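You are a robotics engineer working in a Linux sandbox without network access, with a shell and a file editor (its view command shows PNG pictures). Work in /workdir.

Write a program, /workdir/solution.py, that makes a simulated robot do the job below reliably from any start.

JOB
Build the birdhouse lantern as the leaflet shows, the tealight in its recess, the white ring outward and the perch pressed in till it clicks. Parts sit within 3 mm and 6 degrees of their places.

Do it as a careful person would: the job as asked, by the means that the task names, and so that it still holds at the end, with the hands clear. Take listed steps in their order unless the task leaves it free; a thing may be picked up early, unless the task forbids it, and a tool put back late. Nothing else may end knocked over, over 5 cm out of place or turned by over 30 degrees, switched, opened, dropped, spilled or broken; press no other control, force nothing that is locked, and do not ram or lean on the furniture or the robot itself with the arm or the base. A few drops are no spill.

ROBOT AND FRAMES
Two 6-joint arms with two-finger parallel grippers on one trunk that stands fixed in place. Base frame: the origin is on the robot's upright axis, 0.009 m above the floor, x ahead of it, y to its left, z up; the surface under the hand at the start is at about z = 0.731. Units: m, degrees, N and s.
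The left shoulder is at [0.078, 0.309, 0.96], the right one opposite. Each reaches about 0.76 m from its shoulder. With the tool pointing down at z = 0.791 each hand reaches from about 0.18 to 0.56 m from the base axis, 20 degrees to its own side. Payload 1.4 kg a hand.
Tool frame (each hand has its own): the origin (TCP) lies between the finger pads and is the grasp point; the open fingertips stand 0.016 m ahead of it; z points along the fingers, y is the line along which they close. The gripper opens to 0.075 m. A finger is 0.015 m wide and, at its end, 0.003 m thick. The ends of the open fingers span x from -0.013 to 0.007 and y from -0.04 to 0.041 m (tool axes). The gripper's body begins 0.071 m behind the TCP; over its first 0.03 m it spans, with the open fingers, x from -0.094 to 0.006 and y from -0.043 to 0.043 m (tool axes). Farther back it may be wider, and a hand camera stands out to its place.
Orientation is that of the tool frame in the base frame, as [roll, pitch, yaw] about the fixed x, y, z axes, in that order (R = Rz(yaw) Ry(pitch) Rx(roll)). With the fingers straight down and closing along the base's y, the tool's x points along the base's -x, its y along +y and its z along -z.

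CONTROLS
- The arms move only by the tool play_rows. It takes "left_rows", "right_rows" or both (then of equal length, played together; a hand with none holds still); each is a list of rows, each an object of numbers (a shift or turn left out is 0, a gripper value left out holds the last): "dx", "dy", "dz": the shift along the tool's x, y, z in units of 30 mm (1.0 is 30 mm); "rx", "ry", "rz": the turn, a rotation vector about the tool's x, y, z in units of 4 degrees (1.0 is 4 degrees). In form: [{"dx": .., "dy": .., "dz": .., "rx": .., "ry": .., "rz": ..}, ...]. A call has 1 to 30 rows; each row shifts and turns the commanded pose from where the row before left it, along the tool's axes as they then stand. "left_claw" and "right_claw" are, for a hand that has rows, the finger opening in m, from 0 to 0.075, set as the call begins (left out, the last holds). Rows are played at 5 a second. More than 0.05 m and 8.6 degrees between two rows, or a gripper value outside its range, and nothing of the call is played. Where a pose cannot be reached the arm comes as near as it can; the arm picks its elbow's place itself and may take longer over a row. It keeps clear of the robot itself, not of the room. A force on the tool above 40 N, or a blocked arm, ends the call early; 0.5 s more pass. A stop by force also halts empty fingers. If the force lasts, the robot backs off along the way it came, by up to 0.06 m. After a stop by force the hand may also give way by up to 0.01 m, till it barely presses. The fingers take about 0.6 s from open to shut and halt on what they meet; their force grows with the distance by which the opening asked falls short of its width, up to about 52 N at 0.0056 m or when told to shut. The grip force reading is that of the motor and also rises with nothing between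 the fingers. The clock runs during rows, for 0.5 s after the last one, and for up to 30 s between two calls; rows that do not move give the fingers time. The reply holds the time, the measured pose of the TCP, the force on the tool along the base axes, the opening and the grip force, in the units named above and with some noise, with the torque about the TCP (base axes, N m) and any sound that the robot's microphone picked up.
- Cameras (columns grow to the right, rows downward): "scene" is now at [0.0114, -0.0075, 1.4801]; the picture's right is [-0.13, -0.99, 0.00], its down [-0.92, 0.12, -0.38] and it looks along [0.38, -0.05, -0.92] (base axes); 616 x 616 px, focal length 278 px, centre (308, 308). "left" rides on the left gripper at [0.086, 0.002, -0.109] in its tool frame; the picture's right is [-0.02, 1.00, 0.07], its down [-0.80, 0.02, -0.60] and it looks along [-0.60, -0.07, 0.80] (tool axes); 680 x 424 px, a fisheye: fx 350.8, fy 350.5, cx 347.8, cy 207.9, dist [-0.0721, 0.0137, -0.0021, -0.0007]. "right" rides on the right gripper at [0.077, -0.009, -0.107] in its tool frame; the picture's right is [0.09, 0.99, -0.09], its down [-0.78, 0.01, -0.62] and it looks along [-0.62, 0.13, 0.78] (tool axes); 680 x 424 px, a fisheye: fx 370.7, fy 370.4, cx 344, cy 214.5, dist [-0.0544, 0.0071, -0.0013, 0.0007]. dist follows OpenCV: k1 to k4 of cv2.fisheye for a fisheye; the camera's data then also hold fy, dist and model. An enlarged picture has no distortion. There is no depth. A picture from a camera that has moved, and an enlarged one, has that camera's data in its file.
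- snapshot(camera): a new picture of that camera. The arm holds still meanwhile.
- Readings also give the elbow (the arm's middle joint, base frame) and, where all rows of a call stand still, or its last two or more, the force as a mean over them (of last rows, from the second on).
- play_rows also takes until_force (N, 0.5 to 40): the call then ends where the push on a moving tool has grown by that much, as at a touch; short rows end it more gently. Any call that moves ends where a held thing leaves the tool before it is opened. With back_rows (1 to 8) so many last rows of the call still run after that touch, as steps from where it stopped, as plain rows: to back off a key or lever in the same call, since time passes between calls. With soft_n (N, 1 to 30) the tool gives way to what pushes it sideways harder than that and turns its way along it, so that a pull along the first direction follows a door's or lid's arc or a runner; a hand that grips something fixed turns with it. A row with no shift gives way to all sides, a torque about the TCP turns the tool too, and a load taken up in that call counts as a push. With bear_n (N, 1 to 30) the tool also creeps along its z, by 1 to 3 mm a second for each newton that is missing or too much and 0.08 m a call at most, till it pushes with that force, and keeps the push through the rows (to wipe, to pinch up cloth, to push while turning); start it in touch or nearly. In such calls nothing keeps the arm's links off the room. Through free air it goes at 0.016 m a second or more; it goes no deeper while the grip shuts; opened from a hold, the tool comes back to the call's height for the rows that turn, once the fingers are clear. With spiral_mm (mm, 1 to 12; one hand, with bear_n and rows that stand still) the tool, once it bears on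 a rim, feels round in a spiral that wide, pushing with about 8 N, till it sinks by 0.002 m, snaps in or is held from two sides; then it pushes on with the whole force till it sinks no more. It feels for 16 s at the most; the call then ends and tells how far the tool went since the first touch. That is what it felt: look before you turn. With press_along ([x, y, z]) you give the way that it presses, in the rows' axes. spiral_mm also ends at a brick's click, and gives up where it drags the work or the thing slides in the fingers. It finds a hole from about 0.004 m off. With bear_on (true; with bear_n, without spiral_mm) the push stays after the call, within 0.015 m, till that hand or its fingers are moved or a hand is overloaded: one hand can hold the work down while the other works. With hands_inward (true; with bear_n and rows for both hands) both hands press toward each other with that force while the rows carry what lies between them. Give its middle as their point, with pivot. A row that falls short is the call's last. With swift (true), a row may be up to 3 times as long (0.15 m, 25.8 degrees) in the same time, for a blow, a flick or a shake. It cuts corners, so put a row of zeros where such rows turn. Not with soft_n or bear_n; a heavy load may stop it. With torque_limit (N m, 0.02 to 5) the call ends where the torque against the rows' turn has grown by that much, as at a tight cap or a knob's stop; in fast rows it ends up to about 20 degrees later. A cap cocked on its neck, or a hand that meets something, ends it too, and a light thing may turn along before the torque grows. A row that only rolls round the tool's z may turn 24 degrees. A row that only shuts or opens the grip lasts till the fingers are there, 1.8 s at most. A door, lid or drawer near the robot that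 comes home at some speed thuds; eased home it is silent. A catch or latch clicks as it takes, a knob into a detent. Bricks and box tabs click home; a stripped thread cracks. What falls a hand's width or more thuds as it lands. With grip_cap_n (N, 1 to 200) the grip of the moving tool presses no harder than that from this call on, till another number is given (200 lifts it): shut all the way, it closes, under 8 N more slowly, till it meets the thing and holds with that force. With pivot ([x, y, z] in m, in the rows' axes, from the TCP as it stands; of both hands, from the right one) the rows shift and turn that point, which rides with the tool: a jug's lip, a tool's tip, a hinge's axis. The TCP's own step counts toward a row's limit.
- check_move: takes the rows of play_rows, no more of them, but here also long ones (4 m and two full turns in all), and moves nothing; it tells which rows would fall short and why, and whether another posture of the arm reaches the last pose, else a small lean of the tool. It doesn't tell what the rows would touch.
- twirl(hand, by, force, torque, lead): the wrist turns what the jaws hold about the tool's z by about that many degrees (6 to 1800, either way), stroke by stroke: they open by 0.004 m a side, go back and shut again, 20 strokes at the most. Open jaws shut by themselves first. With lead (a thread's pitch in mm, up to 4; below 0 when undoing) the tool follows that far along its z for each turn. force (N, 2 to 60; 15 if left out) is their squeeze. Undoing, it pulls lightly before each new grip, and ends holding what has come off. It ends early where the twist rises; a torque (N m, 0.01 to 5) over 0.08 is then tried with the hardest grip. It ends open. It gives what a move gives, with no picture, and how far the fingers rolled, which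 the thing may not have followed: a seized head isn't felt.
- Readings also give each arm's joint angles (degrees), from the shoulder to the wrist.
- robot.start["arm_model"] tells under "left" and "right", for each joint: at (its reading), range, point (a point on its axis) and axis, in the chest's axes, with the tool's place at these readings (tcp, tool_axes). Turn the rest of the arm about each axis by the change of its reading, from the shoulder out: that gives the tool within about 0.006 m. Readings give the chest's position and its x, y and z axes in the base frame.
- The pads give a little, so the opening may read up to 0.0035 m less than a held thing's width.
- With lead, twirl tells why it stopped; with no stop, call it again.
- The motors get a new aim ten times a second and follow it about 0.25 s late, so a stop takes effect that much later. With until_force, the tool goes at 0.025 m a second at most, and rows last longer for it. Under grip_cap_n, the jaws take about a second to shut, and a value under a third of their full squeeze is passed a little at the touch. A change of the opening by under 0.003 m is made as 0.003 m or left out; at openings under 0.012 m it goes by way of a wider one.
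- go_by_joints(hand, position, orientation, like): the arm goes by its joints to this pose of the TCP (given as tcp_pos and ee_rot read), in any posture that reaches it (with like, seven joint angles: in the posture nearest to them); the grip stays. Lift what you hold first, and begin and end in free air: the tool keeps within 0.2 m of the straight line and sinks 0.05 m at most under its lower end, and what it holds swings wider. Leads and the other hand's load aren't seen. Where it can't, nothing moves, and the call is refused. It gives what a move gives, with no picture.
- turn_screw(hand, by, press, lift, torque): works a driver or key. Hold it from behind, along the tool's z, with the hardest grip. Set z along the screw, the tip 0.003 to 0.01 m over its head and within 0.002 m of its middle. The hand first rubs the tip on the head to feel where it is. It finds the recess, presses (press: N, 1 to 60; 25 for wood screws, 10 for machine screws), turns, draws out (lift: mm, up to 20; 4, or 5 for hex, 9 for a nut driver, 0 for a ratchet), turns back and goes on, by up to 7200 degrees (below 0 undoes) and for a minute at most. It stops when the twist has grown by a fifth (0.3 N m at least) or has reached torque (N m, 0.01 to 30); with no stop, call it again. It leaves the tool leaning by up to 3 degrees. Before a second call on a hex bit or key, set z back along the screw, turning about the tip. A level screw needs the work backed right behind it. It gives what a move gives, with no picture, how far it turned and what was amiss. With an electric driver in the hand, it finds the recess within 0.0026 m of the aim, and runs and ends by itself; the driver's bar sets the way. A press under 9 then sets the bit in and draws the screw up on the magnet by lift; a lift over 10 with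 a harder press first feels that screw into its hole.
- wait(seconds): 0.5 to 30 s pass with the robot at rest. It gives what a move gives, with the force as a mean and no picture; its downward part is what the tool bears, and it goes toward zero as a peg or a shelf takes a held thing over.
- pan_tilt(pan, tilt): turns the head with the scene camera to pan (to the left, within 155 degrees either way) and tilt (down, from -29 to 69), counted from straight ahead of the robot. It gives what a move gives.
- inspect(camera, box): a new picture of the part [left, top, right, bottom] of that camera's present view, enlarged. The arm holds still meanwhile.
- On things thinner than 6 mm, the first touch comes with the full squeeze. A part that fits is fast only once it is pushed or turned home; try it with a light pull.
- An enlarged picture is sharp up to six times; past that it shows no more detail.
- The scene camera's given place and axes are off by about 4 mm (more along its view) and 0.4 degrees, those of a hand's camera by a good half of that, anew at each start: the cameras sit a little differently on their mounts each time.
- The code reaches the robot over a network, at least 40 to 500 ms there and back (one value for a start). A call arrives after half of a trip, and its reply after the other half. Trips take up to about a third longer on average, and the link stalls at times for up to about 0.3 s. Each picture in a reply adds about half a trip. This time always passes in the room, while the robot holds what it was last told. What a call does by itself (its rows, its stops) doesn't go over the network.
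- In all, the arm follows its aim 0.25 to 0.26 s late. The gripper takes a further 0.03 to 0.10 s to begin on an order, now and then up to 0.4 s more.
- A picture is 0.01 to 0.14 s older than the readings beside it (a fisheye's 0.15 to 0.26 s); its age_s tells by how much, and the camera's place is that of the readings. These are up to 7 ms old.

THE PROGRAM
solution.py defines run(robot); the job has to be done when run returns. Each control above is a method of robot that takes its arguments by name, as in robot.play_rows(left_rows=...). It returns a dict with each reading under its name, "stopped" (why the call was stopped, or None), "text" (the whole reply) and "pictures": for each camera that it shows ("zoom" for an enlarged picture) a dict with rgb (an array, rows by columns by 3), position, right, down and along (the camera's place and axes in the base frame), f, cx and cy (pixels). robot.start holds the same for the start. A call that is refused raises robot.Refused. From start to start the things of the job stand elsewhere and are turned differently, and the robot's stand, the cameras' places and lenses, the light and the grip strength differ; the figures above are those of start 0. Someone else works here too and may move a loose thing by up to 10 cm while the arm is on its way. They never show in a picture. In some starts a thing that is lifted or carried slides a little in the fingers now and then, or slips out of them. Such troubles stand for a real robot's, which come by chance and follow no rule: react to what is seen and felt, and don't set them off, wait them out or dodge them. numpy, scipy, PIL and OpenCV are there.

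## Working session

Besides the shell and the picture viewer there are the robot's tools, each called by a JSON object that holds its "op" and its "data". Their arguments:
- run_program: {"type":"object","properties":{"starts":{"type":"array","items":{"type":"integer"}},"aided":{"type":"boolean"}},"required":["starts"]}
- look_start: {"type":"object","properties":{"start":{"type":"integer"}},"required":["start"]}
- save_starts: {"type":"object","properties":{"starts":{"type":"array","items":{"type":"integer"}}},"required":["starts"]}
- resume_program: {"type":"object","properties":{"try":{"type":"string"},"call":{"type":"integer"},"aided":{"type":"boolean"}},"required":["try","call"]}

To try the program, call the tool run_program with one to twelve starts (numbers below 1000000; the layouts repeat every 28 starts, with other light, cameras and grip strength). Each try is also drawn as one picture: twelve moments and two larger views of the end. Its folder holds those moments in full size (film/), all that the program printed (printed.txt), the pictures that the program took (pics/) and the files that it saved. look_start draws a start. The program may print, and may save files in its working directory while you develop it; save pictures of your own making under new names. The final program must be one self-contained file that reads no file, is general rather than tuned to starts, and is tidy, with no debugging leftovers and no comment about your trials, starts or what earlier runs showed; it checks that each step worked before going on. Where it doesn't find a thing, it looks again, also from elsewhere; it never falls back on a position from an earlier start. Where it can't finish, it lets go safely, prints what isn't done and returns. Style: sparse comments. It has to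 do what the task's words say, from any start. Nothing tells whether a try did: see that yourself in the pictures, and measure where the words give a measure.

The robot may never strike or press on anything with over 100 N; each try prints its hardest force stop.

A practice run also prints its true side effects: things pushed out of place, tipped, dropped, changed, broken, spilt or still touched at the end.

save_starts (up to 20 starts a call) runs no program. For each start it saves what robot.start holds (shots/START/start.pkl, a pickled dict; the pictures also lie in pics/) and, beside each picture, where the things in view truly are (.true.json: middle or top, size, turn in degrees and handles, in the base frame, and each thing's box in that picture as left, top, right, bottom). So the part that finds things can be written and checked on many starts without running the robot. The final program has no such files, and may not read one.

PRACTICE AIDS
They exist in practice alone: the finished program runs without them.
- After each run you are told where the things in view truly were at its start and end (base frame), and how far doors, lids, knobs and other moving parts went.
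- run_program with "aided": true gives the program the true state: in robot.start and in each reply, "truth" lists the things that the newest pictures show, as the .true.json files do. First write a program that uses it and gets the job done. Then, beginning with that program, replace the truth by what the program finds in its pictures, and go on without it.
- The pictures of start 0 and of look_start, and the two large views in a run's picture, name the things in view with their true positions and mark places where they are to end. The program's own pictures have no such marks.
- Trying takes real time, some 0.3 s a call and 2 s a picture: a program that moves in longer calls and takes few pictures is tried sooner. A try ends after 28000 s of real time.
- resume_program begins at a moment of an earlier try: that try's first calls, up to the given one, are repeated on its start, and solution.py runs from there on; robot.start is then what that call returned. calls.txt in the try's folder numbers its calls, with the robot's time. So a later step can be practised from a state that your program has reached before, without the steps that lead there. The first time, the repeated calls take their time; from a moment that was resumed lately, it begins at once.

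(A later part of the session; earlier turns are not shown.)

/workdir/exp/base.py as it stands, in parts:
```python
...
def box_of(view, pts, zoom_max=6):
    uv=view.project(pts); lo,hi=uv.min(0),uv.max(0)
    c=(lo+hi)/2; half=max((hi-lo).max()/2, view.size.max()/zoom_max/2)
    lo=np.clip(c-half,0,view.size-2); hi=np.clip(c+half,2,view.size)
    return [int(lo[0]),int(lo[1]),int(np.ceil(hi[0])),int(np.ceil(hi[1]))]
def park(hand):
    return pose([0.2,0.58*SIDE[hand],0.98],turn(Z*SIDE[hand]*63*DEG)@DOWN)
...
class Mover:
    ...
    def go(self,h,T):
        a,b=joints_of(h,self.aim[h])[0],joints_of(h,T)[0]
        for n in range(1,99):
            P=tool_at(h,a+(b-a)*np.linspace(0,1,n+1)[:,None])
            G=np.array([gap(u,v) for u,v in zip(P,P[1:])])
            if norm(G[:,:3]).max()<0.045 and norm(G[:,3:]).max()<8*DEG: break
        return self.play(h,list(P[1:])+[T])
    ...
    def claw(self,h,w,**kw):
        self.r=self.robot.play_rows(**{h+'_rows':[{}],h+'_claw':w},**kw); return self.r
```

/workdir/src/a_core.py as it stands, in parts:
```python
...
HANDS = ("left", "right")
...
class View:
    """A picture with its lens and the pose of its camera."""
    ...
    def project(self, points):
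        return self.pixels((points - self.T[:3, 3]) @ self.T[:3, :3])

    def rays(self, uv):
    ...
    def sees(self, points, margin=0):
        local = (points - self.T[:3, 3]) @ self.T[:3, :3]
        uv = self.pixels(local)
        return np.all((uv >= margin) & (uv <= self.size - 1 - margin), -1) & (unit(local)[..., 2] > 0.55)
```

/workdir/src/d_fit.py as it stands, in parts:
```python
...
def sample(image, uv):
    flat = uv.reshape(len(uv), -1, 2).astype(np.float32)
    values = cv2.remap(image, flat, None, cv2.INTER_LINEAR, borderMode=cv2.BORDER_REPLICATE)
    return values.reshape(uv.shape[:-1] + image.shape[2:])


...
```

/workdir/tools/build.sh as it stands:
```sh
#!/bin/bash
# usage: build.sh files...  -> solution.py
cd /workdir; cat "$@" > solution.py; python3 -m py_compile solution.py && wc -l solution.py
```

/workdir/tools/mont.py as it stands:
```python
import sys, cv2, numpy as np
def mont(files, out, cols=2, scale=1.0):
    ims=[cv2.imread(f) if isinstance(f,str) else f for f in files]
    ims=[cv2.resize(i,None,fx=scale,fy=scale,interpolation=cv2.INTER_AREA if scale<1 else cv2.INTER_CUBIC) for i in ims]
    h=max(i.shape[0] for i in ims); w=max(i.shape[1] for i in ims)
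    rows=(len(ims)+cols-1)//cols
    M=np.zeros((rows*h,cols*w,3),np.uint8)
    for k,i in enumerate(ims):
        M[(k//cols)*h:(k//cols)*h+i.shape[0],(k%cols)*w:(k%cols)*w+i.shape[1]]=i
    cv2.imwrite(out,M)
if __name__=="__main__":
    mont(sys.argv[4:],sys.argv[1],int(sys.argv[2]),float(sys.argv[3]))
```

```bash
cd /workdir
cat > exp/survey.py <<'E'
def run(robot):
    import time
    t=time.time()
    m=Mover(robot)
    data={'start':dict(robot.start),'tiles':[],'fingers':[]}
    for h in HANDS: m.go(h,park(h))
    p=robot.snapshot(camera='scene')['pictures']['scene']; sc=View(p); data['scene']=p
    for x in (0.33,0.68):
        for y in (-0.36,0,0.36):
            data['tiles'].append(robot.inspect(camera='scene',box=box_of(sc,np.array([x,y,0.76])+cube*[0.18,0.18,0.02]))['pictures']['zoom'])
    for h,w in (('left',0.075),('left',0.02)):
        r=m.claw(h,w)
        data['fingers'].append((h,r,robot.inspect(camera=h,box=[190,100,490,400])['pictures']['zoom']))
    pickle.dump(data,open('data.pkl','wb'))
E
tools/build.sh src/a_core.py exp/base.py exp/survey.py
```

```text
252 solution.py
```

{"op": "run_program", "data": {"starts": [0,1,2,3,6,9,10,11,15,18,20,26], "aided": true}}

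```text
start 0: the program ran to its end; ended at 8 s after 13 calls; force stops 0; side effects: none; picture: runs/017_start0/film.png
truly, at the start (base frame, m): birdhouse floor middle [0.311, -0.108, 0.74], turned 170.0 degrees; corner post middle [0.56, 0.193, 0.785], turned 153.0 degrees; corner post middle [0.625, 0.167, 0.785], turned 159.0 degrees; corner post middle [0.537, 0.134, 0.785], turned 69.0 degrees; corner post middle [0.602, 0.108, 0.785], turned 162.0 degrees; entrance wall middle [0.544, -0.217, 0.802], turned -112.0 degrees; low wall middle [0.481, -0.191, 0.779], turned 68.0 degrees; low wall middle [0.436, -0.302, 0.779], turned 68.0 degrees; gable wall middle [0.499, -0.327, 0.802], turned -112.0 degrees; roof middle [0.367, 0.125, 0.771], turned -35.0 degrees; wooden bird middle [0.588, -0.051, 0.757], turned -135.0 degrees; battery tealight middle [0.311, -0.298, 0.751], turned 70.0 degrees; perch middle [0.327, -0.216, 0.738], turned -100.0 degrees; wall rack middle [0.492, -0.26, 0.741], turned -112.0 degrees; warp roller middle [0.344, 0.355, 0.747], turned 22.0 degrees; bead cup middle [0.382, 0.517, 0.742], turned -46.0 degrees
truly, at the end (base frame, m): birdhouse floor middle [0.311, -0.108, 0.74], turned 170.0 degrees; corner post middle [0.56, 0.193, 0.785], turned 153.0 degrees; corner post middle [0.625, 0.167, 0.785], turned 159.0 degrees; corner post middle [0.537, 0.134, 0.785], turned 69.0 degrees; corner post middle [0.602, 0.108, 0.785], turned 162.0 degrees; entrance wall middle [0.544, -0.217, 0.802], turned -112.0 degrees; low wall middle [0.481, -0.191, 0.779], turned 68.0 degrees; low wall middle [0.436, -0.302, 0.779], turned 68.0 degrees; gable wall middle [0.499, -0.327, 0.802], turned -112.0 degrees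; roof middle [0.367, 0.125, 0.771], turned -35.0 degrees; wooden bird middle [0.588, -0.051, 0.757], turned -135.0 degrees; battery tealight middle [0.311, -0.298, 0.751], turned 70.0 degrees; perch middle [0.327, -0.216, 0.738], turned -100.0 degrees; napkin holder middle [0.315, -0.53, 0.745], turned -96.0 degrees; bead cup middle [0.382, 0.517, 0.742], turned -46.0 degrees; thumb nut middle [0.417, 0.64, 0.739], turned -66.0 degrees

start 1: the program ran to its end; ended at 8 s after 13 calls; force stops 0; side effects: none; picture: runs/017_start1/film.png
truly, at the start (base frame, m): birdhouse floor middle [0.312, 0.074, 0.741], turned -172.0 degrees; corner post middle [0.413, 0.413, 0.786], turned -91.0 degrees; corner post middle [0.484, 0.412, 0.786], turned 179.0 degrees; corner post middle [0.413, 0.349, 0.786], turned 89.0 degrees; corner post middle [0.483, 0.348, 0.786], turned 179.0 degrees; entrance wall middle [0.566, 0.025, 0.804], turned -96.0 degrees; low wall middle [0.499, 0.032, 0.781], turned -97.0 degrees; low wall middle [0.484, -0.087, 0.781], turned 84.0 degrees; gable wall middle [0.552, -0.094, 0.804], turned -96.0 degrees; roof middle [0.258, 0.255, 0.773], turned 101.0 degrees; wooden bird middle [0.357, 0.3, 0.759], turned -86.0 degrees; battery tealight middle [0.503, 0.152, 0.752], turned -139.0 degrees; perch middle [0.33, -0.057, 0.74], turned -73.0 degrees; napkin holder middle [0.412, -0.383, 0.747], turned -79.0 degrees; post rack middle [0.448, 0.327, 0.741], turned -91.0 degrees; warp roller middle [0.273, 0.441, 0.748], turned -18.0 degrees
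truly, at the end (base frame, m): birdhouse floor middle [0.312, 0.074, 0.741], turned -172.0 degrees; corner post middle [0.413, 0.413, 0.786], turned -91.0 degrees; corner post middle [0.484, 0.412, 0.786], turned 179.0 degrees; corner post middle [0.413, 0.349, 0.786], turned 89.0 degrees; corner post middle [0.483, 0.348, 0.786], turned 179.0 degrees; entrance wall middle [0.566, 0.025, 0.804], turned -96.0 degrees; low wall middle [0.499, 0.032, 0.781], turned -97.0 degrees; low wall middle [0.484, -0.087, 0.781], turned 84.0 degrees; gable wall middle [0.552, -0.094, 0.804], turned -96.0 degrees; roof middle [0.258, 0.255, 0.773], turned 101.0 degrees; wooden bird middle [0.357, 0.3, 0.759], turned -86.0 degrees; battery tealight middle [0.503, 0.152, 0.752], turned -139.0 degrees; perch middle [0.33, -0.057, 0.74], turned -73.0 degrees; bead cup middle [0.208, 0.696, 0.744], turned -130.0 degrees; spring comb middle [0.332, 0.538, 0.75], turned 51.0 degrees; warp roller middle [0.183, 0.434, 0.748], turned -6.0 degrees

start 2: the program ran to its end; ended at 16 s after 13 calls; force stops 0; side effects: none; picture: runs/017_start2/film.png
truly, at the start (base frame, m): birdhouse floor middle [0.429, -0.042, 0.753], turned -112.0 degrees; corner post middle [0.565, 0.214, 0.794], turned 94.0 degrees; corner post middle [0.628, 0.218, 0.794], turned 102.0 degrees; corner post middle [0.569, 0.156, 0.794], turned -168.0 degrees; corner post middle [0.632, 0.161, 0.794], turned -176.0 degrees; entrance wall middle [0.641, -0.292, 0.81], turned -82.0 degrees; low wall middle [0.567, -0.194, 0.789], turned 99.0 degrees; low wall middle [0.581, -0.301, 0.789], turned 98.0 degrees; gable wall middle [0.626, -0.186, 0.81], turned -82.0 degrees; roof middle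 [0.394, 0.18, 0.782], turned 152.0 degrees; wooden bird middle [0.37, -0.216, 0.769], turned -129.0 degrees; battery tealight middle [0.489, 0.254, 0.764], turned -120.0 degrees; perch middle [0.474, -0.198, 0.752], turned -102.0 degrees; warp roller middle [0.315, 0.341, 0.762], turned -1.0 degrees; bead cup middle [0.3, 0.562, 0.758], turned -39.0 degrees; warp roller middle [0.415, 0.346, 0.762], turned 4.0 degrees
truly, at the end (base frame, m): birdhouse floor middle [0.429, -0.042, 0.753], turned -112.0 degrees; corner post middle [0.565, 0.214, 0.794], turned 94.0 degrees; corner post middle [0.628, 0.218, 0.794], turned 102.0 degrees; corner post middle [0.569, 0.156, 0.794], turned -168.0 degrees; corner post middle [0.632, 0.161, 0.794], turned -176.0 degrees; entrance wall middle [0.641, -0.292, 0.81], turned -82.0 degrees; low wall middle [0.567, -0.194, 0.789], turned 99.0 degrees; low wall middle [0.581, -0.301, 0.789], turned 98.0 degrees; gable wall middle [0.626, -0.186, 0.81], turned -82.0 degrees; roof middle [0.394, 0.18, 0.782], turned 152.0 degrees; wooden bird middle [0.37, -0.216, 0.769], turned -129.0 degrees; battery tealight middle [0.489, 0.254, 0.764], turned -120.0 degrees; perch middle [0.474, -0.198, 0.752], turned -102.0 degrees; bead cup middle [0.3, 0.562, 0.758], turned -39.0 degrees; thumb nut middle [0.355, 0.614, 0.753], turned -98.0 degrees; thumb nut middle [0.332, 0.768, 0.753], turned -142.0 degrees

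start 3: the program ran to its end; ended at 10 s after 13 calls; force stops 0; side effects: none; picture: runs/017_start3/film.png
truly, at the start (base frame, m): birdhouse floor middle [0.436, -0.111, 0.745], turned 92.0 degrees; corner post middle [0.445, -0.245, 0.787], turned 91.0 degrees; corner post middle [0.512, -0.244, 0.787], turned 2.0 degrees; corner post middle [0.446, -0.306, 0.787], turned 91.0 degrees; corner post middle [0.512, -0.305, 0.787], turned 4.0 degrees; entrance wall middle [0.566, 0.154, 0.804], turned -109.0 degrees; low wall middle [0.505, 0.175, 0.782], turned 71.0 degrees; low wall middle [0.469, 0.068, 0.782], turned 71.0 degrees; gable wall middle [0.53, 0.047, 0.804], turned -109.0 degrees; roof middle [0.31, 0.148, 0.774], turned 168.0 degrees; wooden bird middle [0.334, -0.305, 0.761], turned -85.0 degrees; battery tealight middle [0.542, -0.172, 0.755], turned -80.0 degrees; perch middle [0.281, -0.186, 0.743], turned -95.0 degrees; bead cup middle [0.365, 0.52, 0.747], turned -51.0 degrees; warp roller middle [0.304, 0.335, 0.751], turned -34.0 degrees; napkin holder middle [0.277, -0.591, 0.75], turned -88.0 degrees
truly, at the end (base frame, m): birdhouse floor middle [0.436, -0.111, 0.745], turned 92.0 degrees; corner post middle [0.445, -0.245, 0.787], turned 91.0 degrees; corner post middle [0.512, -0.244, 0.787], turned 2.0 degrees; corner post middle [0.446, -0.306, 0.787], turned 91.0 degrees; corner post middle [0.512, -0.305, 0.787], turned 4.0 degrees; entrance wall middle [0.566, 0.154, 0.804], turned -109.0 degrees; low wall middle [0.505, 0.175, 0.782], turned 71.0 degrees; low wall middle [0.469, 0.068, 0.782], turned 71.0 degrees; gable wall middle [0.53, 0.047, 0.804], turned -109.0 degrees; roof middle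 [0.31, 0.148, 0.774], turned 168.0 degrees; wooden bird middle [0.334, -0.305, 0.761], turned -85.0 degrees; battery tealight middle [0.542, -0.172, 0.755], turned -80.0 degrees; perch middle [0.281, -0.186, 0.743], turned -95.0 degrees; napkin holder middle [0.277, -0.591, 0.75], turned -88.0 degrees; bead cup middle [0.365, 0.52, 0.747], turned -51.0 degrees; thumb nut middle [0.372, 0.669, 0.744], turned -114.0 degrees

start 6: the program ran to its end; ended at 14 s after 13 calls; force stops 0; side effects: none; picture: runs/017_start6/film.png
truly, at the start (base frame, m): birdhouse floor middle [0.472, -0.078, 0.754], turned 40.0 degrees; corner post middle [0.675, 0.105, 0.795], turned 56.0 degrees; corner post middle [0.728, 0.069, 0.795], turned -41.0 degrees; corner post middle [0.642, 0.057, 0.795], turned -26.0 degrees; corner post middle [0.695, 0.021, 0.795], turned 146.0 degrees; entrance wall middle [0.453, -0.283, 0.811], turned -124.0 degrees; low wall middle [0.401, -0.249, 0.79], turned 56.0 degrees; low wall middle [0.341, -0.34, 0.79], turned 56.0 degrees; gable wall middle [0.393, -0.374, 0.811], turned -124.0 degrees; roof middle [0.527, 0.122, 0.783], turned -108.0 degrees; wooden bird middle [0.372, 0.029, 0.769], turned -3.0 degrees; battery tealight middle [0.342, -0.129, 0.764], turned 137.0 degrees; perch middle [0.298, -0.08, 0.753], turned -129.0 degrees; wall rack middle [0.399, -0.313, 0.755], turned -124.0 degrees; leaflet middle [0.601, -0.375, 0.886], turned -129.0 degrees; bead handle middle [0.227, -0.549, 0.764], turned -55.0 degrees
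truly, at the end (base frame, m): birdhouse floor middle [0.472, -0.078, 0.754], turned 40.0 degrees; corner post middle [0.675, 0.105, 0.795], turned 56.0 degrees; corner post middle [0.728, 0.069, 0.795], turned -41.0 degrees; corner post middle [0.642, 0.057, 0.795], turned -26.0 degrees; corner post middle [0.695, 0.021, 0.795], turned 146.0 degrees; entrance wall middle [0.453, -0.283, 0.811], turned -124.0 degrees; low wall middle [0.401, -0.249, 0.79], turned 56.0 degrees; low wall middle [0.341, -0.34, 0.79], turned 56.0 degrees; gable wall middle [0.393, -0.374, 0.811], turned -124.0 degrees; roof middle [0.527, 0.122, 0.783], turned -108.0 degrees; wooden bird middle [0.372, 0.029, 0.769], turned -3.0 degrees; battery tealight middle [0.342, -0.129, 0.764], turned 137.0 degrees; perch middle [0.298, -0.08, 0.753], turned -129.0 degrees; bead handle middle [0.191, -0.641, 0.764], turned -66.0 degrees; bead handle middle [0.227, -0.549, 0.764], turned -55.0 degrees; leaflet middle [0.227, -0.838, 0.886], turned -132.0 degrees

start 9: the program ran to its end; ended at 13 s after 13 calls; force stops 0; side effects: none; picture: runs/017_start9/film.png
truly, at the start (base frame, m): birdhouse floor middle [0.494, 0.294, 0.756], turned -169.0 degrees; corner post middle [0.556, 0.011, 0.798], turned 164.0 degrees; corner post middle [0.491, 0.025, 0.798], turned 168.0 degrees; corner post middle [0.568, 0.07, 0.798], turned -102.0 degrees; corner post middle [0.503, 0.084, 0.798], turned -99.0 degrees; entrance wall middle [0.474, 0.492, 0.815], turned 96.0 degrees; low wall middle [0.537, 0.499, 0.793], turned -84.0 degrees; low wall middle [0.525, 0.611, 0.793], turned -84.0 degrees; gable wall middle [0.461, 0.604, 0.815], turned 96.0 degrees; roof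 middle [0.261, 0.416, 0.785], turned -70.0 degrees; wooden bird middle [0.25, 0.21, 0.772], turned -1.0 degrees; battery tealight middle [0.305, 0.553, 0.766], turned -18.0 degrees; perch middle [0.429, 0.16, 0.755], turned -87.0 degrees; napkin holder middle [0.429, -0.244, 0.76], turned -81.0 degrees; wall rack middle [0.498, 0.551, 0.757], turned 96.0 degrees; warp roller middle [0.19, 0.671, 0.762], turned 39.0 degrees
truly, at the end (base frame, m): birdhouse floor middle [0.494, 0.294, 0.756], turned -169.0 degrees; corner post middle [0.556, 0.011, 0.798], turned 164.0 degrees; corner post middle [0.491, 0.025, 0.798], turned 168.0 degrees; corner post middle [0.568, 0.07, 0.798], turned -102.0 degrees; corner post middle [0.503, 0.084, 0.798], turned -99.0 degrees; entrance wall middle [0.474, 0.492, 0.815], turned 96.0 degrees; low wall middle [0.537, 0.499, 0.793], turned -84.0 degrees; low wall middle [0.525, 0.611, 0.793], turned -84.0 degrees; gable wall middle [0.461, 0.604, 0.815], turned 96.0 degrees; roof middle [0.261, 0.416, 0.785], turned -70.0 degrees; wooden bird middle [0.25, 0.21, 0.772], turned -1.0 degrees; battery tealight middle [0.305, 0.553, 0.766], turned -18.0 degrees; perch middle [0.429, 0.16, 0.755], turned -87.0 degrees; warp roller middle [0.19, 0.671, 0.762], turned 39.0 degrees; warp roller middle [0.329, 0.703, 0.762], turned 51.0 degrees; spring comb middle [0.404, 0.744, 0.767], turned 15.0 degrees

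start 10: the program ran to its end; ended at 14 s after 13 calls; force stops 0; side effects: none; picture: runs/017_start10/film.png
truly, at the start (base frame, m): birdhouse floor middle [0.494, 0.051, 0.753], turned -88.0 degrees; corner post middle [0.517, 0.354, 0.793], turned 167.0 degrees; corner post middle [0.579, 0.348, 0.793], turned 175.0 degrees; corner post middle [0.512, 0.297, 0.793], turned -90.0 degrees; corner post middle [0.574, 0.292, 0.793], turned -87.0 degrees; entrance wall middle [0.67, -0.182, 0.809], turned -91.0 degrees; low wall middle [0.611, -0.075, 0.788], turned 89.0 degrees; low wall middle [0.609, -0.181, 0.788], turned 89.0 degrees; gable wall middle [0.671, -0.075, 0.809], turned -91.0 degrees; roof middle [0.357, 0.222, 0.781], turned -71.0 degrees; wooden bird middle [0.504, -0.091, 0.768], turned 64.0 degrees; battery tealight middle [0.444, -0.087, 0.763], turned 38.0 degrees; perch middle [0.529, -0.174, 0.752], turned -74.0 degrees; warp roller middle [0.22, 0.435, 0.761], turned 14.0 degrees; bead cup middle [0.278, 0.583, 0.757], turned -46.0 degrees; warp roller middle [0.381, 0.469, 0.761], turned 11.0 degrees
truly, at the end (base frame, m): birdhouse floor middle [0.494, 0.051, 0.753], turned -88.0 degrees; corner post middle [0.517, 0.354, 0.793], turned 167.0 degrees; corner post middle [0.579, 0.348, 0.793], turned 175.0 degrees; corner post middle [0.512, 0.297, 0.793], turned -90.0 degrees; corner post middle [0.574, 0.292, 0.793], turned -87.0 degrees; entrance wall middle [0.67, -0.182, 0.809], turned -91.0 degrees; low wall middle [0.611, -0.075, 0.788], turned 89.0 degrees; low wall middle [0.609, -0.181, 0.788], turned 89.0 degrees; gable wall middle [0.671, -0.075, 0.809], turned -91.0 degrees; roof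 middle [0.357, 0.222, 0.781], turned -71.0 degrees; wooden bird middle [0.504, -0.091, 0.768], turned 64.0 degrees; battery tealight middle [0.444, -0.087, 0.763], turned 38.0 degrees; perch middle [0.529, -0.174, 0.752], turned -74.0 degrees; bead cup middle [0.278, 0.583, 0.757], turned -46.0 degrees; thumb nut middle [0.234, 0.709, 0.753], turned -78.0 degrees; warp roller middle [0.22, 0.435, 0.761], turned 14.0 degrees

start 11: the program ran to its end; ended at 12 s after 13 calls; force stops 0; side effects: none; picture: runs/017_start11/film.png
truly, at the start (base frame, m): birdhouse floor middle [0.522, -0.152, 0.74], turned -120.0 degrees; corner post middle [0.567, 0.176, 0.781], turned 163.0 degrees; corner post middle [0.627, 0.154, 0.781], turned 76.0 degrees; corner post middle [0.547, 0.122, 0.781], turned -22.0 degrees; corner post middle [0.607, 0.1, 0.781], turned 160.0 degrees; entrance wall middle [0.581, -0.353, 0.797], turned -120.0 degrees; low wall middle [0.527, -0.322, 0.776], turned 60.0 degrees; low wall middle [0.474, -0.416, 0.776], turned 60.0 degrees; gable wall middle [0.527, -0.447, 0.797], turned -120.0 degrees; roof middle [0.395, 0.042, 0.768], turned -89.0 degrees; wooden bird middle [0.687, -0.15, 0.756], turned -157.0 degrees; battery tealight middle [0.729, 0.08, 0.75], turned 162.0 degrees; perch middle [0.326, -0.185, 0.739], turned -88.0 degrees; napkin holder middle [0.308, -0.6, 0.745], turned -102.0 degrees; warp roller middle [0.437, 0.339, 0.749], turned -3.0 degrees; bead cup middle [0.44, 0.466, 0.743], turned -124.0 degrees
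truly, at the end (base frame, m): birdhouse floor middle [0.522, -0.152, 0.74], turned -120.0 degrees; corner post middle [0.567, 0.176, 0.781], turned 163.0 degrees; corner post middle [0.627, 0.154, 0.781], turned 76.0 degrees; corner post middle [0.547, 0.122, 0.781], turned -22.0 degrees; corner post middle [0.607, 0.1, 0.781], turned 160.0 degrees; entrance wall middle [0.581, -0.353, 0.797], turned -120.0 degrees; low wall middle [0.527, -0.322, 0.776], turned 60.0 degrees; low wall middle [0.474, -0.416, 0.776], turned 60.0 degrees; gable wall middle [0.527, -0.447, 0.797], turned -120.0 degrees; roof middle [0.395, 0.042, 0.768], turned -89.0 degrees; wooden bird middle [0.687, -0.15, 0.756], turned -157.0 degrees; battery tealight middle [0.729, 0.08, 0.75], turned 162.0 degrees; perch middle [0.326, -0.185, 0.739], turned -88.0 degrees; napkin holder middle [0.308, -0.6, 0.745], turned -102.0 degrees; bead cup middle [0.44, 0.466, 0.743], turned -124.0 degrees; thumb nut middle [0.47, 0.654, 0.74], turned -64.0 degrees

start 15: the program ran to its end; ended at 11 s after 13 calls; force stops 0; side effects: none; picture: runs/017_start15/film.png
truly, at the start (base frame, m): birdhouse floor middle [0.501, -0.071, 0.752], turned -117.0 degrees; corner post middle [0.49, -0.222, 0.797], turned 46.0 degrees; corner post middle [0.534, -0.276, 0.797], turned -141.0 degrees; corner post middle [0.441, -0.263, 0.797], turned 39.0 degrees; corner post middle [0.485, -0.317, 0.797], turned 129.0 degrees; entrance wall middle [0.678, 0.018, 0.815], turned -121.0 degrees; low wall middle [0.681, 0.154, 0.792], turned 59.0 degrees; low wall middle [0.622, 0.051, 0.792], turned 59.0 degrees; gable wall middle [0.739, 0.119, 0.815], turned -121.0 degrees;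 roof middle [0.553, 0.17, 0.784], turned 60.0 degrees; wooden bird middle [0.324, -0.065, 0.77], turned -152.0 degrees; battery tealight middle [0.579, -0.169, 0.763], turned -142.0 degrees; perch middle [0.377, -0.203, 0.751], turned -118.0 degrees; bead handle middle [0.27, -0.578, 0.763], turned -25.0 degrees; napkin holder middle [0.156, -0.411, 0.758], turned -129.0 degrees; bead handle middle [0.369, -0.513, 0.763], turned -27.0 degrees
truly, at the end (base frame, m): birdhouse floor middle [0.501, -0.071, 0.752], turned -117.0 degrees; corner post middle [0.49, -0.222, 0.797], turned 46.0 degrees; corner post middle [0.534, -0.276, 0.797], turned -141.0 degrees; corner post middle [0.441, -0.263, 0.797], turned 39.0 degrees; corner post middle [0.485, -0.317, 0.797], turned 129.0 degrees; entrance wall middle [0.678, 0.018, 0.815], turned -121.0 degrees; low wall middle [0.681, 0.154, 0.792], turned 59.0 degrees; low wall middle [0.622, 0.051, 0.792], turned 59.0 degrees; gable wall middle [0.739, 0.119, 0.815], turned -121.0 degrees; roof middle [0.553, 0.17, 0.784], turned 60.0 degrees; wooden bird middle [0.324, -0.065, 0.77], turned -152.0 degrees; battery tealight middle [0.579, -0.169, 0.763], turned -142.0 degrees; perch middle [0.377, -0.203, 0.751], turned -118.0 degrees; bead handle middle [0.27, -0.578, 0.763], turned -25.0 degrees; napkin holder middle [0.156, -0.411, 0.758], turned -129.0 degrees; bead handle middle [0.369, -0.513, 0.763], turned -27.0 degrees

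start 18: the program ran to its end; ended at 11 s after 13 calls; force stops 0; side effects: none; picture: runs/017_start18/film.png
truly, at the start (base frame, m): birdhouse floor middle [0.523, -0.062, 0.741], turned 152.0 degrees; corner post middle [0.419, -0.338, 0.785], turned 57.0 degrees; corner post middle [0.367, -0.294, 0.785], turned 148.0 degrees; corner post middle [0.459, -0.291, 0.785], turned 137.0 degrees; corner post middle [0.407, -0.247, 0.785], turned -32.0 degrees; entrance wall middle [0.698, 0.16, 0.802], turned 64.0 degrees; low wall middle [0.707, 0.027, 0.779], turned -116.0 degrees; low wall middle [0.758, 0.131, 0.779], turned -116.0 degrees; gable wall middle [0.647, 0.056, 0.802], turned 64.0 degrees; roof middle [0.548, 0.181, 0.772], turned 52.0 degrees; wooden bird middle [0.35, 0.027, 0.758], turned -25.0 degrees; battery tealight middle [0.308, -0.167, 0.752], turned -88.0 degrees; perch middle [0.386, -0.068, 0.74], turned -100.0 degrees; post rack middle [0.447, -0.253, 0.741], turned 49.0 degrees; bead handle middle [0.344, -0.444, 0.751], turned -30.0 degrees; napkin holder middle [0.131, -0.411, 0.747], turned -128.0 degrees
truly, at the end (base frame, m): birdhouse floor middle [0.523, -0.062, 0.741], turned 152.0 degrees; corner post middle [0.419, -0.338, 0.785], turned 57.0 degrees; corner post middle [0.367, -0.294, 0.785], turned 148.0 degrees; corner post middle [0.459, -0.291, 0.785], turned 137.0 degrees; corner post middle [0.407, -0.247, 0.785], turned -32.0 degrees; entrance wall middle [0.698, 0.16, 0.802], turned 64.0 degrees; low wall middle [0.707, 0.027, 0.779], turned -116.0 degrees; low wall middle [0.758, 0.131, 0.779], turned -116.0 degrees; gable wall middle [0.647, 0.056, 0.802], turned 64.0 degrees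; roof middle [0.548, 0.181, 0.772], turned 52.0 degrees; wooden bird middle [0.35, 0.027, 0.758], turned -25.0 degrees; battery tealight middle [0.308, -0.167, 0.752], turned -88.0 degrees; perch middle [0.386, -0.068, 0.74], turned -100.0 degrees; bead handle middle [0.308, -0.549, 0.751], turned -46.0 degrees; napkin holder middle [0.131, -0.411, 0.747], turned -128.0 degrees; bead handle middle [0.344, -0.444, 0.751], turned -30.0 degrees

start 20: the program ran to its end; ended at 10 s after 13 calls; force stops 0; side effects: none; picture: runs/017_start20/film.png
truly, at the start (base frame, m): birdhouse floor middle [0.534, -0.088, 0.749], turned 159.0 degrees; corner post middle [0.553, 0.215, 0.793], turned 78.0 degrees; corner post middle [0.62, 0.2, 0.793], turned 168.0 degrees; corner post middle [0.54, 0.154, 0.793], turned 78.0 degrees; corner post middle [0.607, 0.139, 0.793], turned 168.0 degrees; entrance wall middle [0.541, -0.245, 0.811], turned -102.0 degrees; low wall middle [0.475, -0.231, 0.788], turned 78.0 degrees; low wall middle [0.452, -0.346, 0.788], turned 78.0 degrees; gable wall middle [0.517, -0.359, 0.811], turned -102.0 degrees; roof middle [0.386, 0.125, 0.78], turned 17.0 degrees; wooden bird middle [0.69, 0.114, 0.766], turned -27.0 degrees; battery tealight middle [0.404, -0.022, 0.76], turned -38.0 degrees; perch middle [0.378, -0.079, 0.748], turned -90.0 degrees; bead cup middle [0.389, 0.489, 0.753], turned -55.0 degrees; warp roller middle [0.367, 0.333, 0.756], turned -11.0 degrees; warp roller middle [0.483, 0.348, 0.756], turned -29.0 degrees
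truly, at the end (base frame, m): birdhouse floor middle [0.534, -0.088, 0.749], turned 159.0 degrees; corner post middle [0.553, 0.215, 0.793], turned 78.0 degrees; corner post middle [0.62, 0.2, 0.793], turned 168.0 degrees; corner post middle [0.54, 0.154, 0.793], turned 78.0 degrees; corner post middle [0.607, 0.139, 0.793], turned 168.0 degrees; entrance wall middle [0.541, -0.245, 0.811], turned -102.0 degrees; low wall middle [0.475, -0.231, 0.788], turned 78.0 degrees; low wall middle [0.452, -0.346, 0.788], turned 78.0 degrees; gable wall middle [0.517, -0.359, 0.811], turned -102.0 degrees; roof middle [0.386, 0.125, 0.78], turned 17.0 degrees; wooden bird middle [0.69, 0.114, 0.766], turned -27.0 degrees; battery tealight middle [0.404, -0.022, 0.76], turned -38.0 degrees; perch middle [0.378, -0.079, 0.748], turned -90.0 degrees; napkin holder middle [0.291, -0.579, 0.754], turned -84.0 degrees; bead cup middle [0.389, 0.489, 0.753], turned -55.0 degrees; thumb nut middle [0.457, 0.591, 0.749], turned -51.0 degrees

start 26: the program ran to its end; ended at 10 s after 13 calls; force stops 0; side effects: none; picture: runs/017_start26/film.png
truly, at the start (base frame, m): birdhouse floor middle [0.341, -0.016, 0.755], turned 88.0 degrees; corner post middle [0.496, 0.281, 0.796], turned 109.0 degrees; corner post middle [0.557, 0.302, 0.796], turned -161.0 degrees; corner post middle [0.515, 0.225, 0.796], turned -166.0 degrees; corner post middle [0.577, 0.246, 0.796], turned -161.0 degrees; entrance wall middle [0.575, -0.2, 0.813], turned -100.0 degrees; low wall middle [0.513, -0.189, 0.791], turned 80.0 degrees; low wall middle [0.494, -0.298, 0.791], turned 80.0 degrees; gable wall middle [0.556, -0.309, 0.813], turned -100.0 degrees; roof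 middle [0.387, 0.192, 0.784], turned -83.0 degrees; wooden bird middle [0.526, 0.024, 0.771], turned 6.0 degrees; battery tealight middle [0.779, 0.181, 0.765], turned 104.0 degrees; perch middle [0.484, -0.019, 0.754], turned -125.0 degrees; wall rack middle [0.537, -0.249, 0.756], turned -100.0 degrees; post rack middle [0.552, 0.217, 0.755], turned -71.0 degrees; warp roller middle [0.365, 0.462, 0.763], turned -20.0 degrees
truly, at the end (base frame, m): birdhouse floor middle [0.341, -0.016, 0.755], turned 88.0 degrees; corner post middle [0.496, 0.281, 0.796], turned 109.0 degrees; corner post middle [0.557, 0.302, 0.796], turned -161.0 degrees; corner post middle [0.515, 0.225, 0.796], turned -166.0 degrees; corner post middle [0.577, 0.246, 0.796], turned -161.0 degrees; entrance wall middle [0.575, -0.2, 0.813], turned -100.0 degrees; low wall middle [0.513, -0.189, 0.791], turned 80.0 degrees; low wall middle [0.494, -0.298, 0.791], turned 80.0 degrees; gable wall middle [0.556, -0.309, 0.813], turned -100.0 degrees; roof middle [0.387, 0.192, 0.784], turned -83.0 degrees; wooden bird middle [0.526, 0.024, 0.771], turned 6.0 degrees; battery tealight middle [0.779, 0.181, 0.765], turned 104.0 degrees; perch middle [0.484, -0.019, 0.754], turned -125.0 degrees; bead cup middle [0.378, 0.621, 0.758], turned -51.0 degrees; napkin holder middle [0.352, -0.495, 0.76], turned -96.0 degrees; warp roller middle [0.365, 0.462, 0.763], turned -20.0 degrees
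```

```bash
cd /workdir; ls -la --time-style=full-iso runs/017_*/data.pkl | awk '{print $5,$7,$9}'; df -h . | tail -1
```

```text
13630270 11:50:53.797842695 runs/017_start0/data.pkl
13630296 11:51:05.629843194 runs/017_start1/data.pkl
13630285 11:50:58.518038569 runs/017_start10/data.pkl
13630306 11:51:21.837843878 runs/017_start11/data.pkl
13630322 11:50:56.977842829 runs/017_start15/data.pkl
13630296 11:51:23.745843958 runs/017_start18/data.pkl
13630265 11:50:54.809842738 runs/017_start2/data.pkl
13630282 11:51:09.609843362 runs/017_start20/data.pkl
13630275 11:51:07.485843272 runs/017_start26/data.pkl
13630281 11:51:11.141843426 runs/017_start3/data.pkl
13630296 11:51:25.221844020 runs/017_start6/data.pkl
13630289 11:51:25.089844015 runs/017_start9/data.pkl
/dev/vda        252G  2.1G   80G   3% /
```

```bash
cd /workdir
cat > tmp/t.py <<'E'
exec(open('/workdir/tools/dev.py').read())
def plan_view(views,f=450):
    eye=views[0].T[:3,3]; right=views[0].T[:3,0]; size=(int(2.3*f),int(1.6*f))
    pic=dict(rgb=np.zeros(size[::-1]+(3,),np.uint8),position=eye,right=right,down=np.cross(-Z,right),along=-Z,f=f,cx=size[0]/2,cy=size[1]+0.1*f)
    top=View(pic); P=eye+top.rays(np.stack(np.meshgrid(*map(np.arange,size)),-1))
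    for v in views:
        k=v.sees(P,1); pic['rgb'][k]=sample(v.rgb,v.project(P))[k]
    return View(pic)
ims=[]
for s in (1,6,9,15,18,26):
    d=pickle.load(open(f'runs/017_start{s}/data.pkl','rb')); print(s,d['start']['head pan, tilt'],d['scene']['f'])
    ims.append(plan_view([View(d['scene'])]+[View(t) for t in d['tiles']],380).rgb[:,:,::-1])
mont(ims,'tmp/a.png',2)
E
python3 tmp/t.py
```

```text
1 [17.4, 61.6] 286.6
6 [-10.5, 53.7] 273.9
9 [26.7, 56.3] 281.6
15 [-11.0, 63.5] 234.7
18 [-5.0, 61.0] 274.2
26 [-4.5, 49.8] 246.7
```

View /workdir/tmp/a.png

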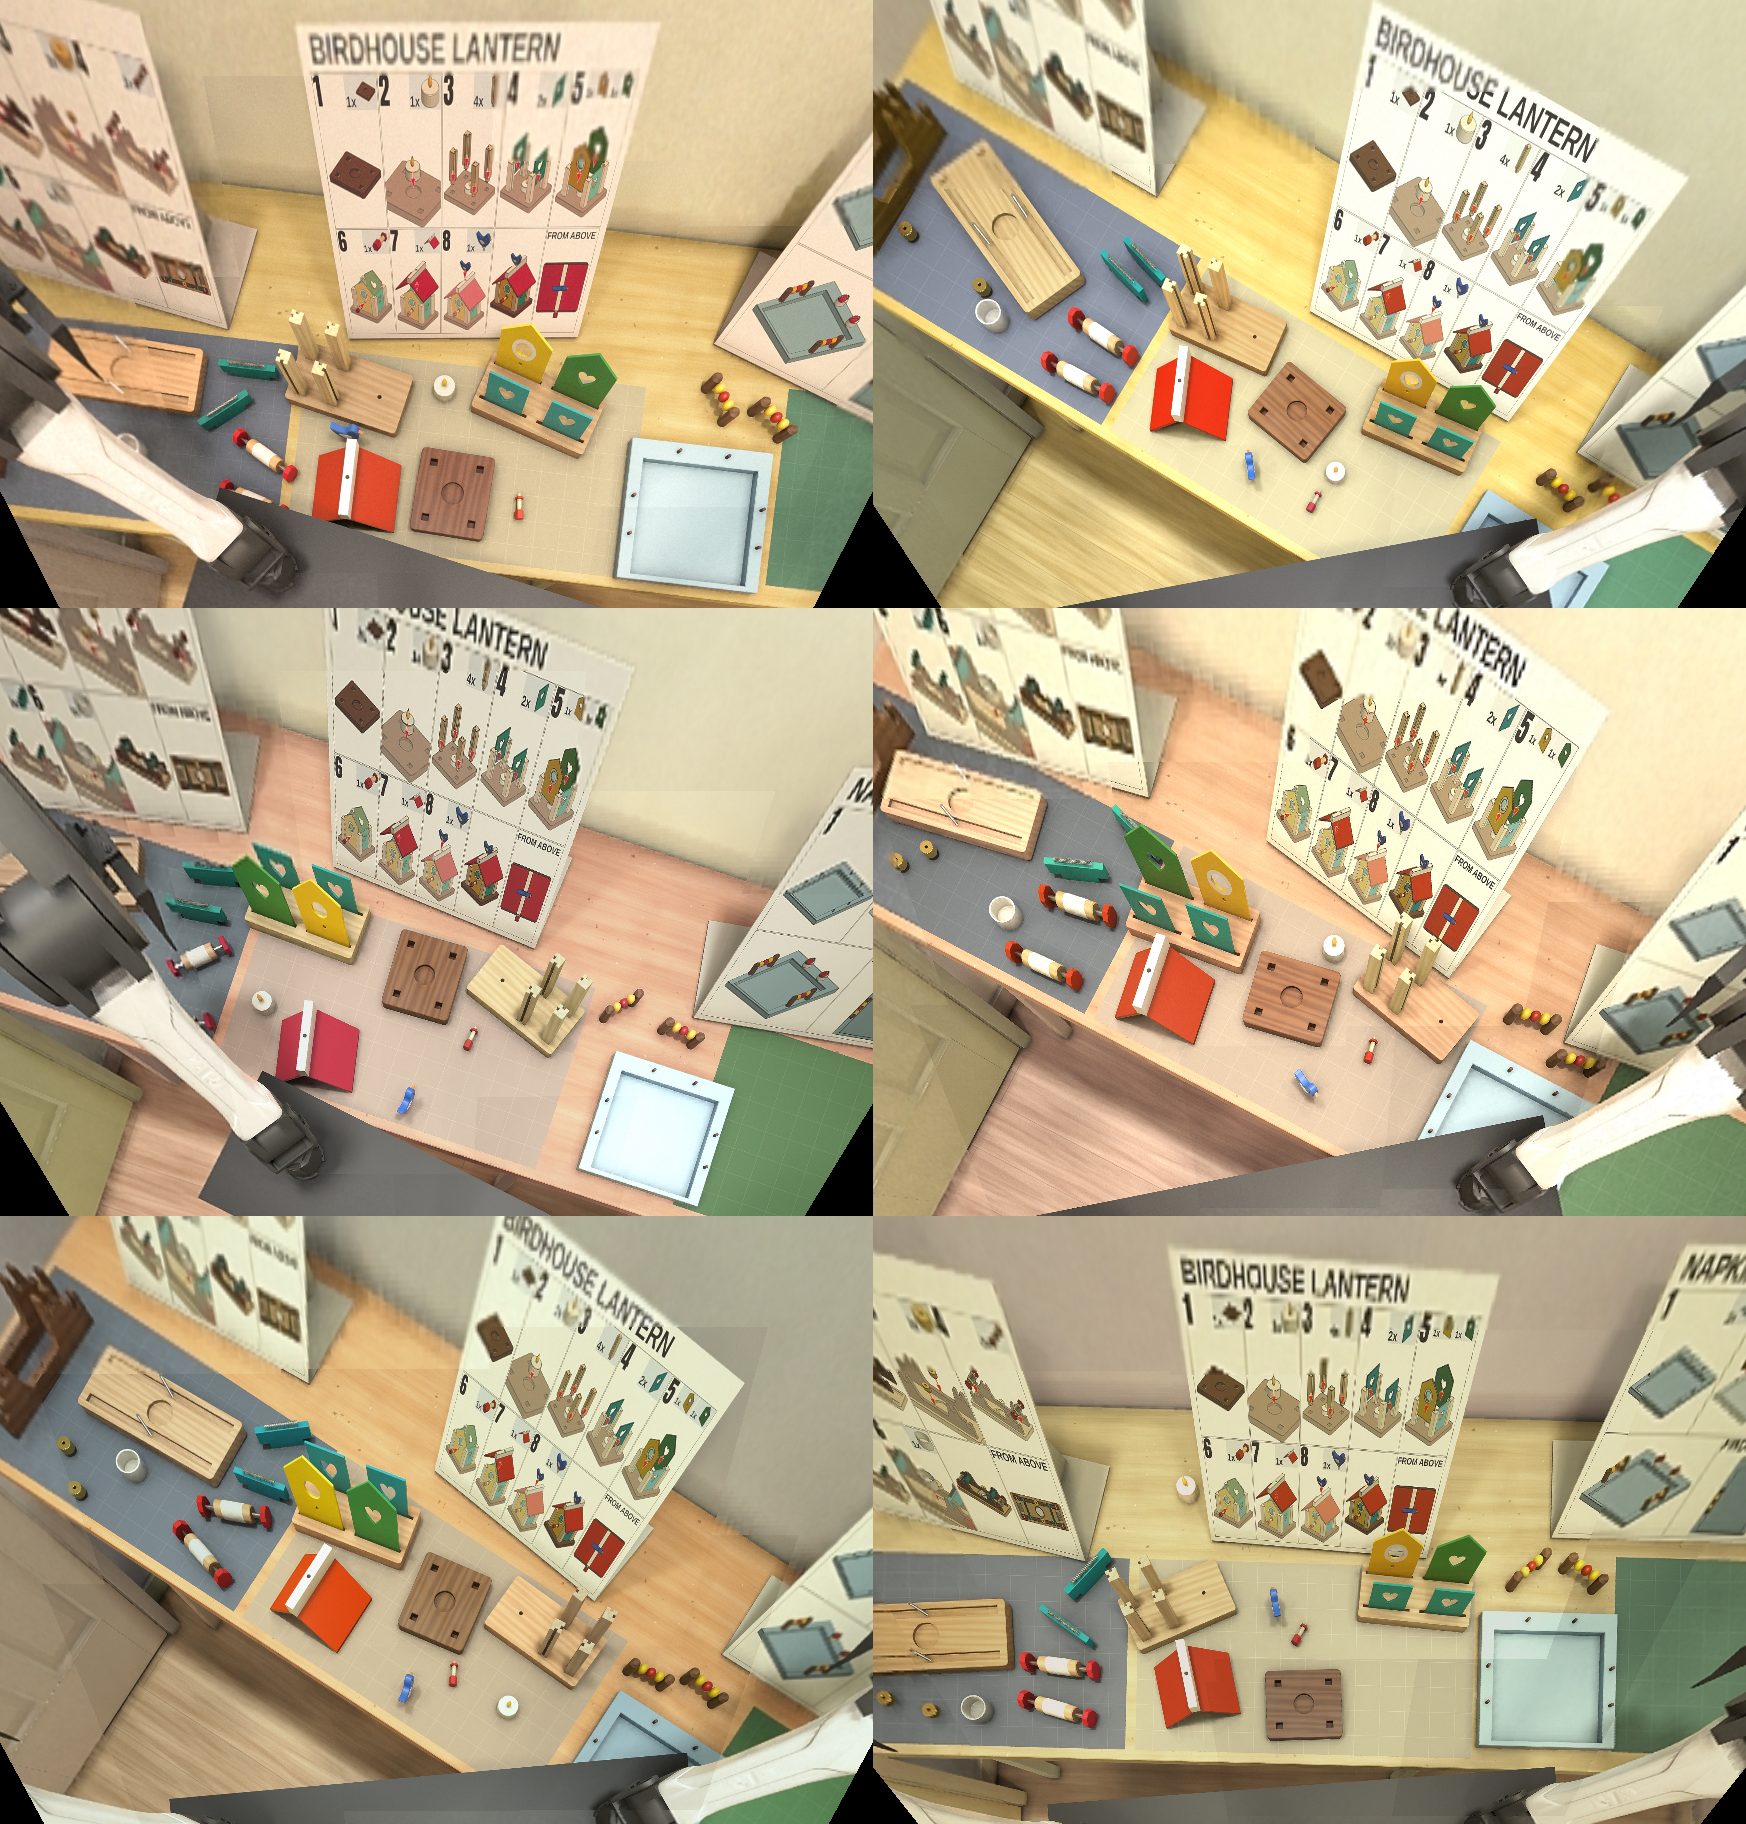

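```bash
cd /workdir && cat > tmp/t.py <<'E'
exec(open('/workdir/tmp/feas.py').read().split("if __name__")[0])
d=pickle.load(open('runs/010_start0/data.pkl','rb'))
ims=[cv2.resize(d['close'][i][4]['rgb'][:,:,::-1],(400,400),interpolation=cv2.INTER_AREA) for i in (11,12,13,40,41,42,19,24)]
mont(ims,'tmp/a.png',4)
for s in range(28):
  for f in glob.glob(f'shots/{s}/pics/*.true.json'):
    for t in json.load(open(f))['things']:
        if t['name']=='leaflet': print(s,t['centre'],t['size'],t['yaw'],t['tilt'],t['foot_top_z'])
E
python3 tmp/t.py | sort -u | head
```

```text
24 [0.681, -0.341, 0.881] [0.422, 0.193, 0.267] -118.0 0 [0.748, 1.015]
6 [0.601, -0.375, 0.886] [0.444, 0.204, 0.281] -129.0 0 [0.746, 1.027]
```

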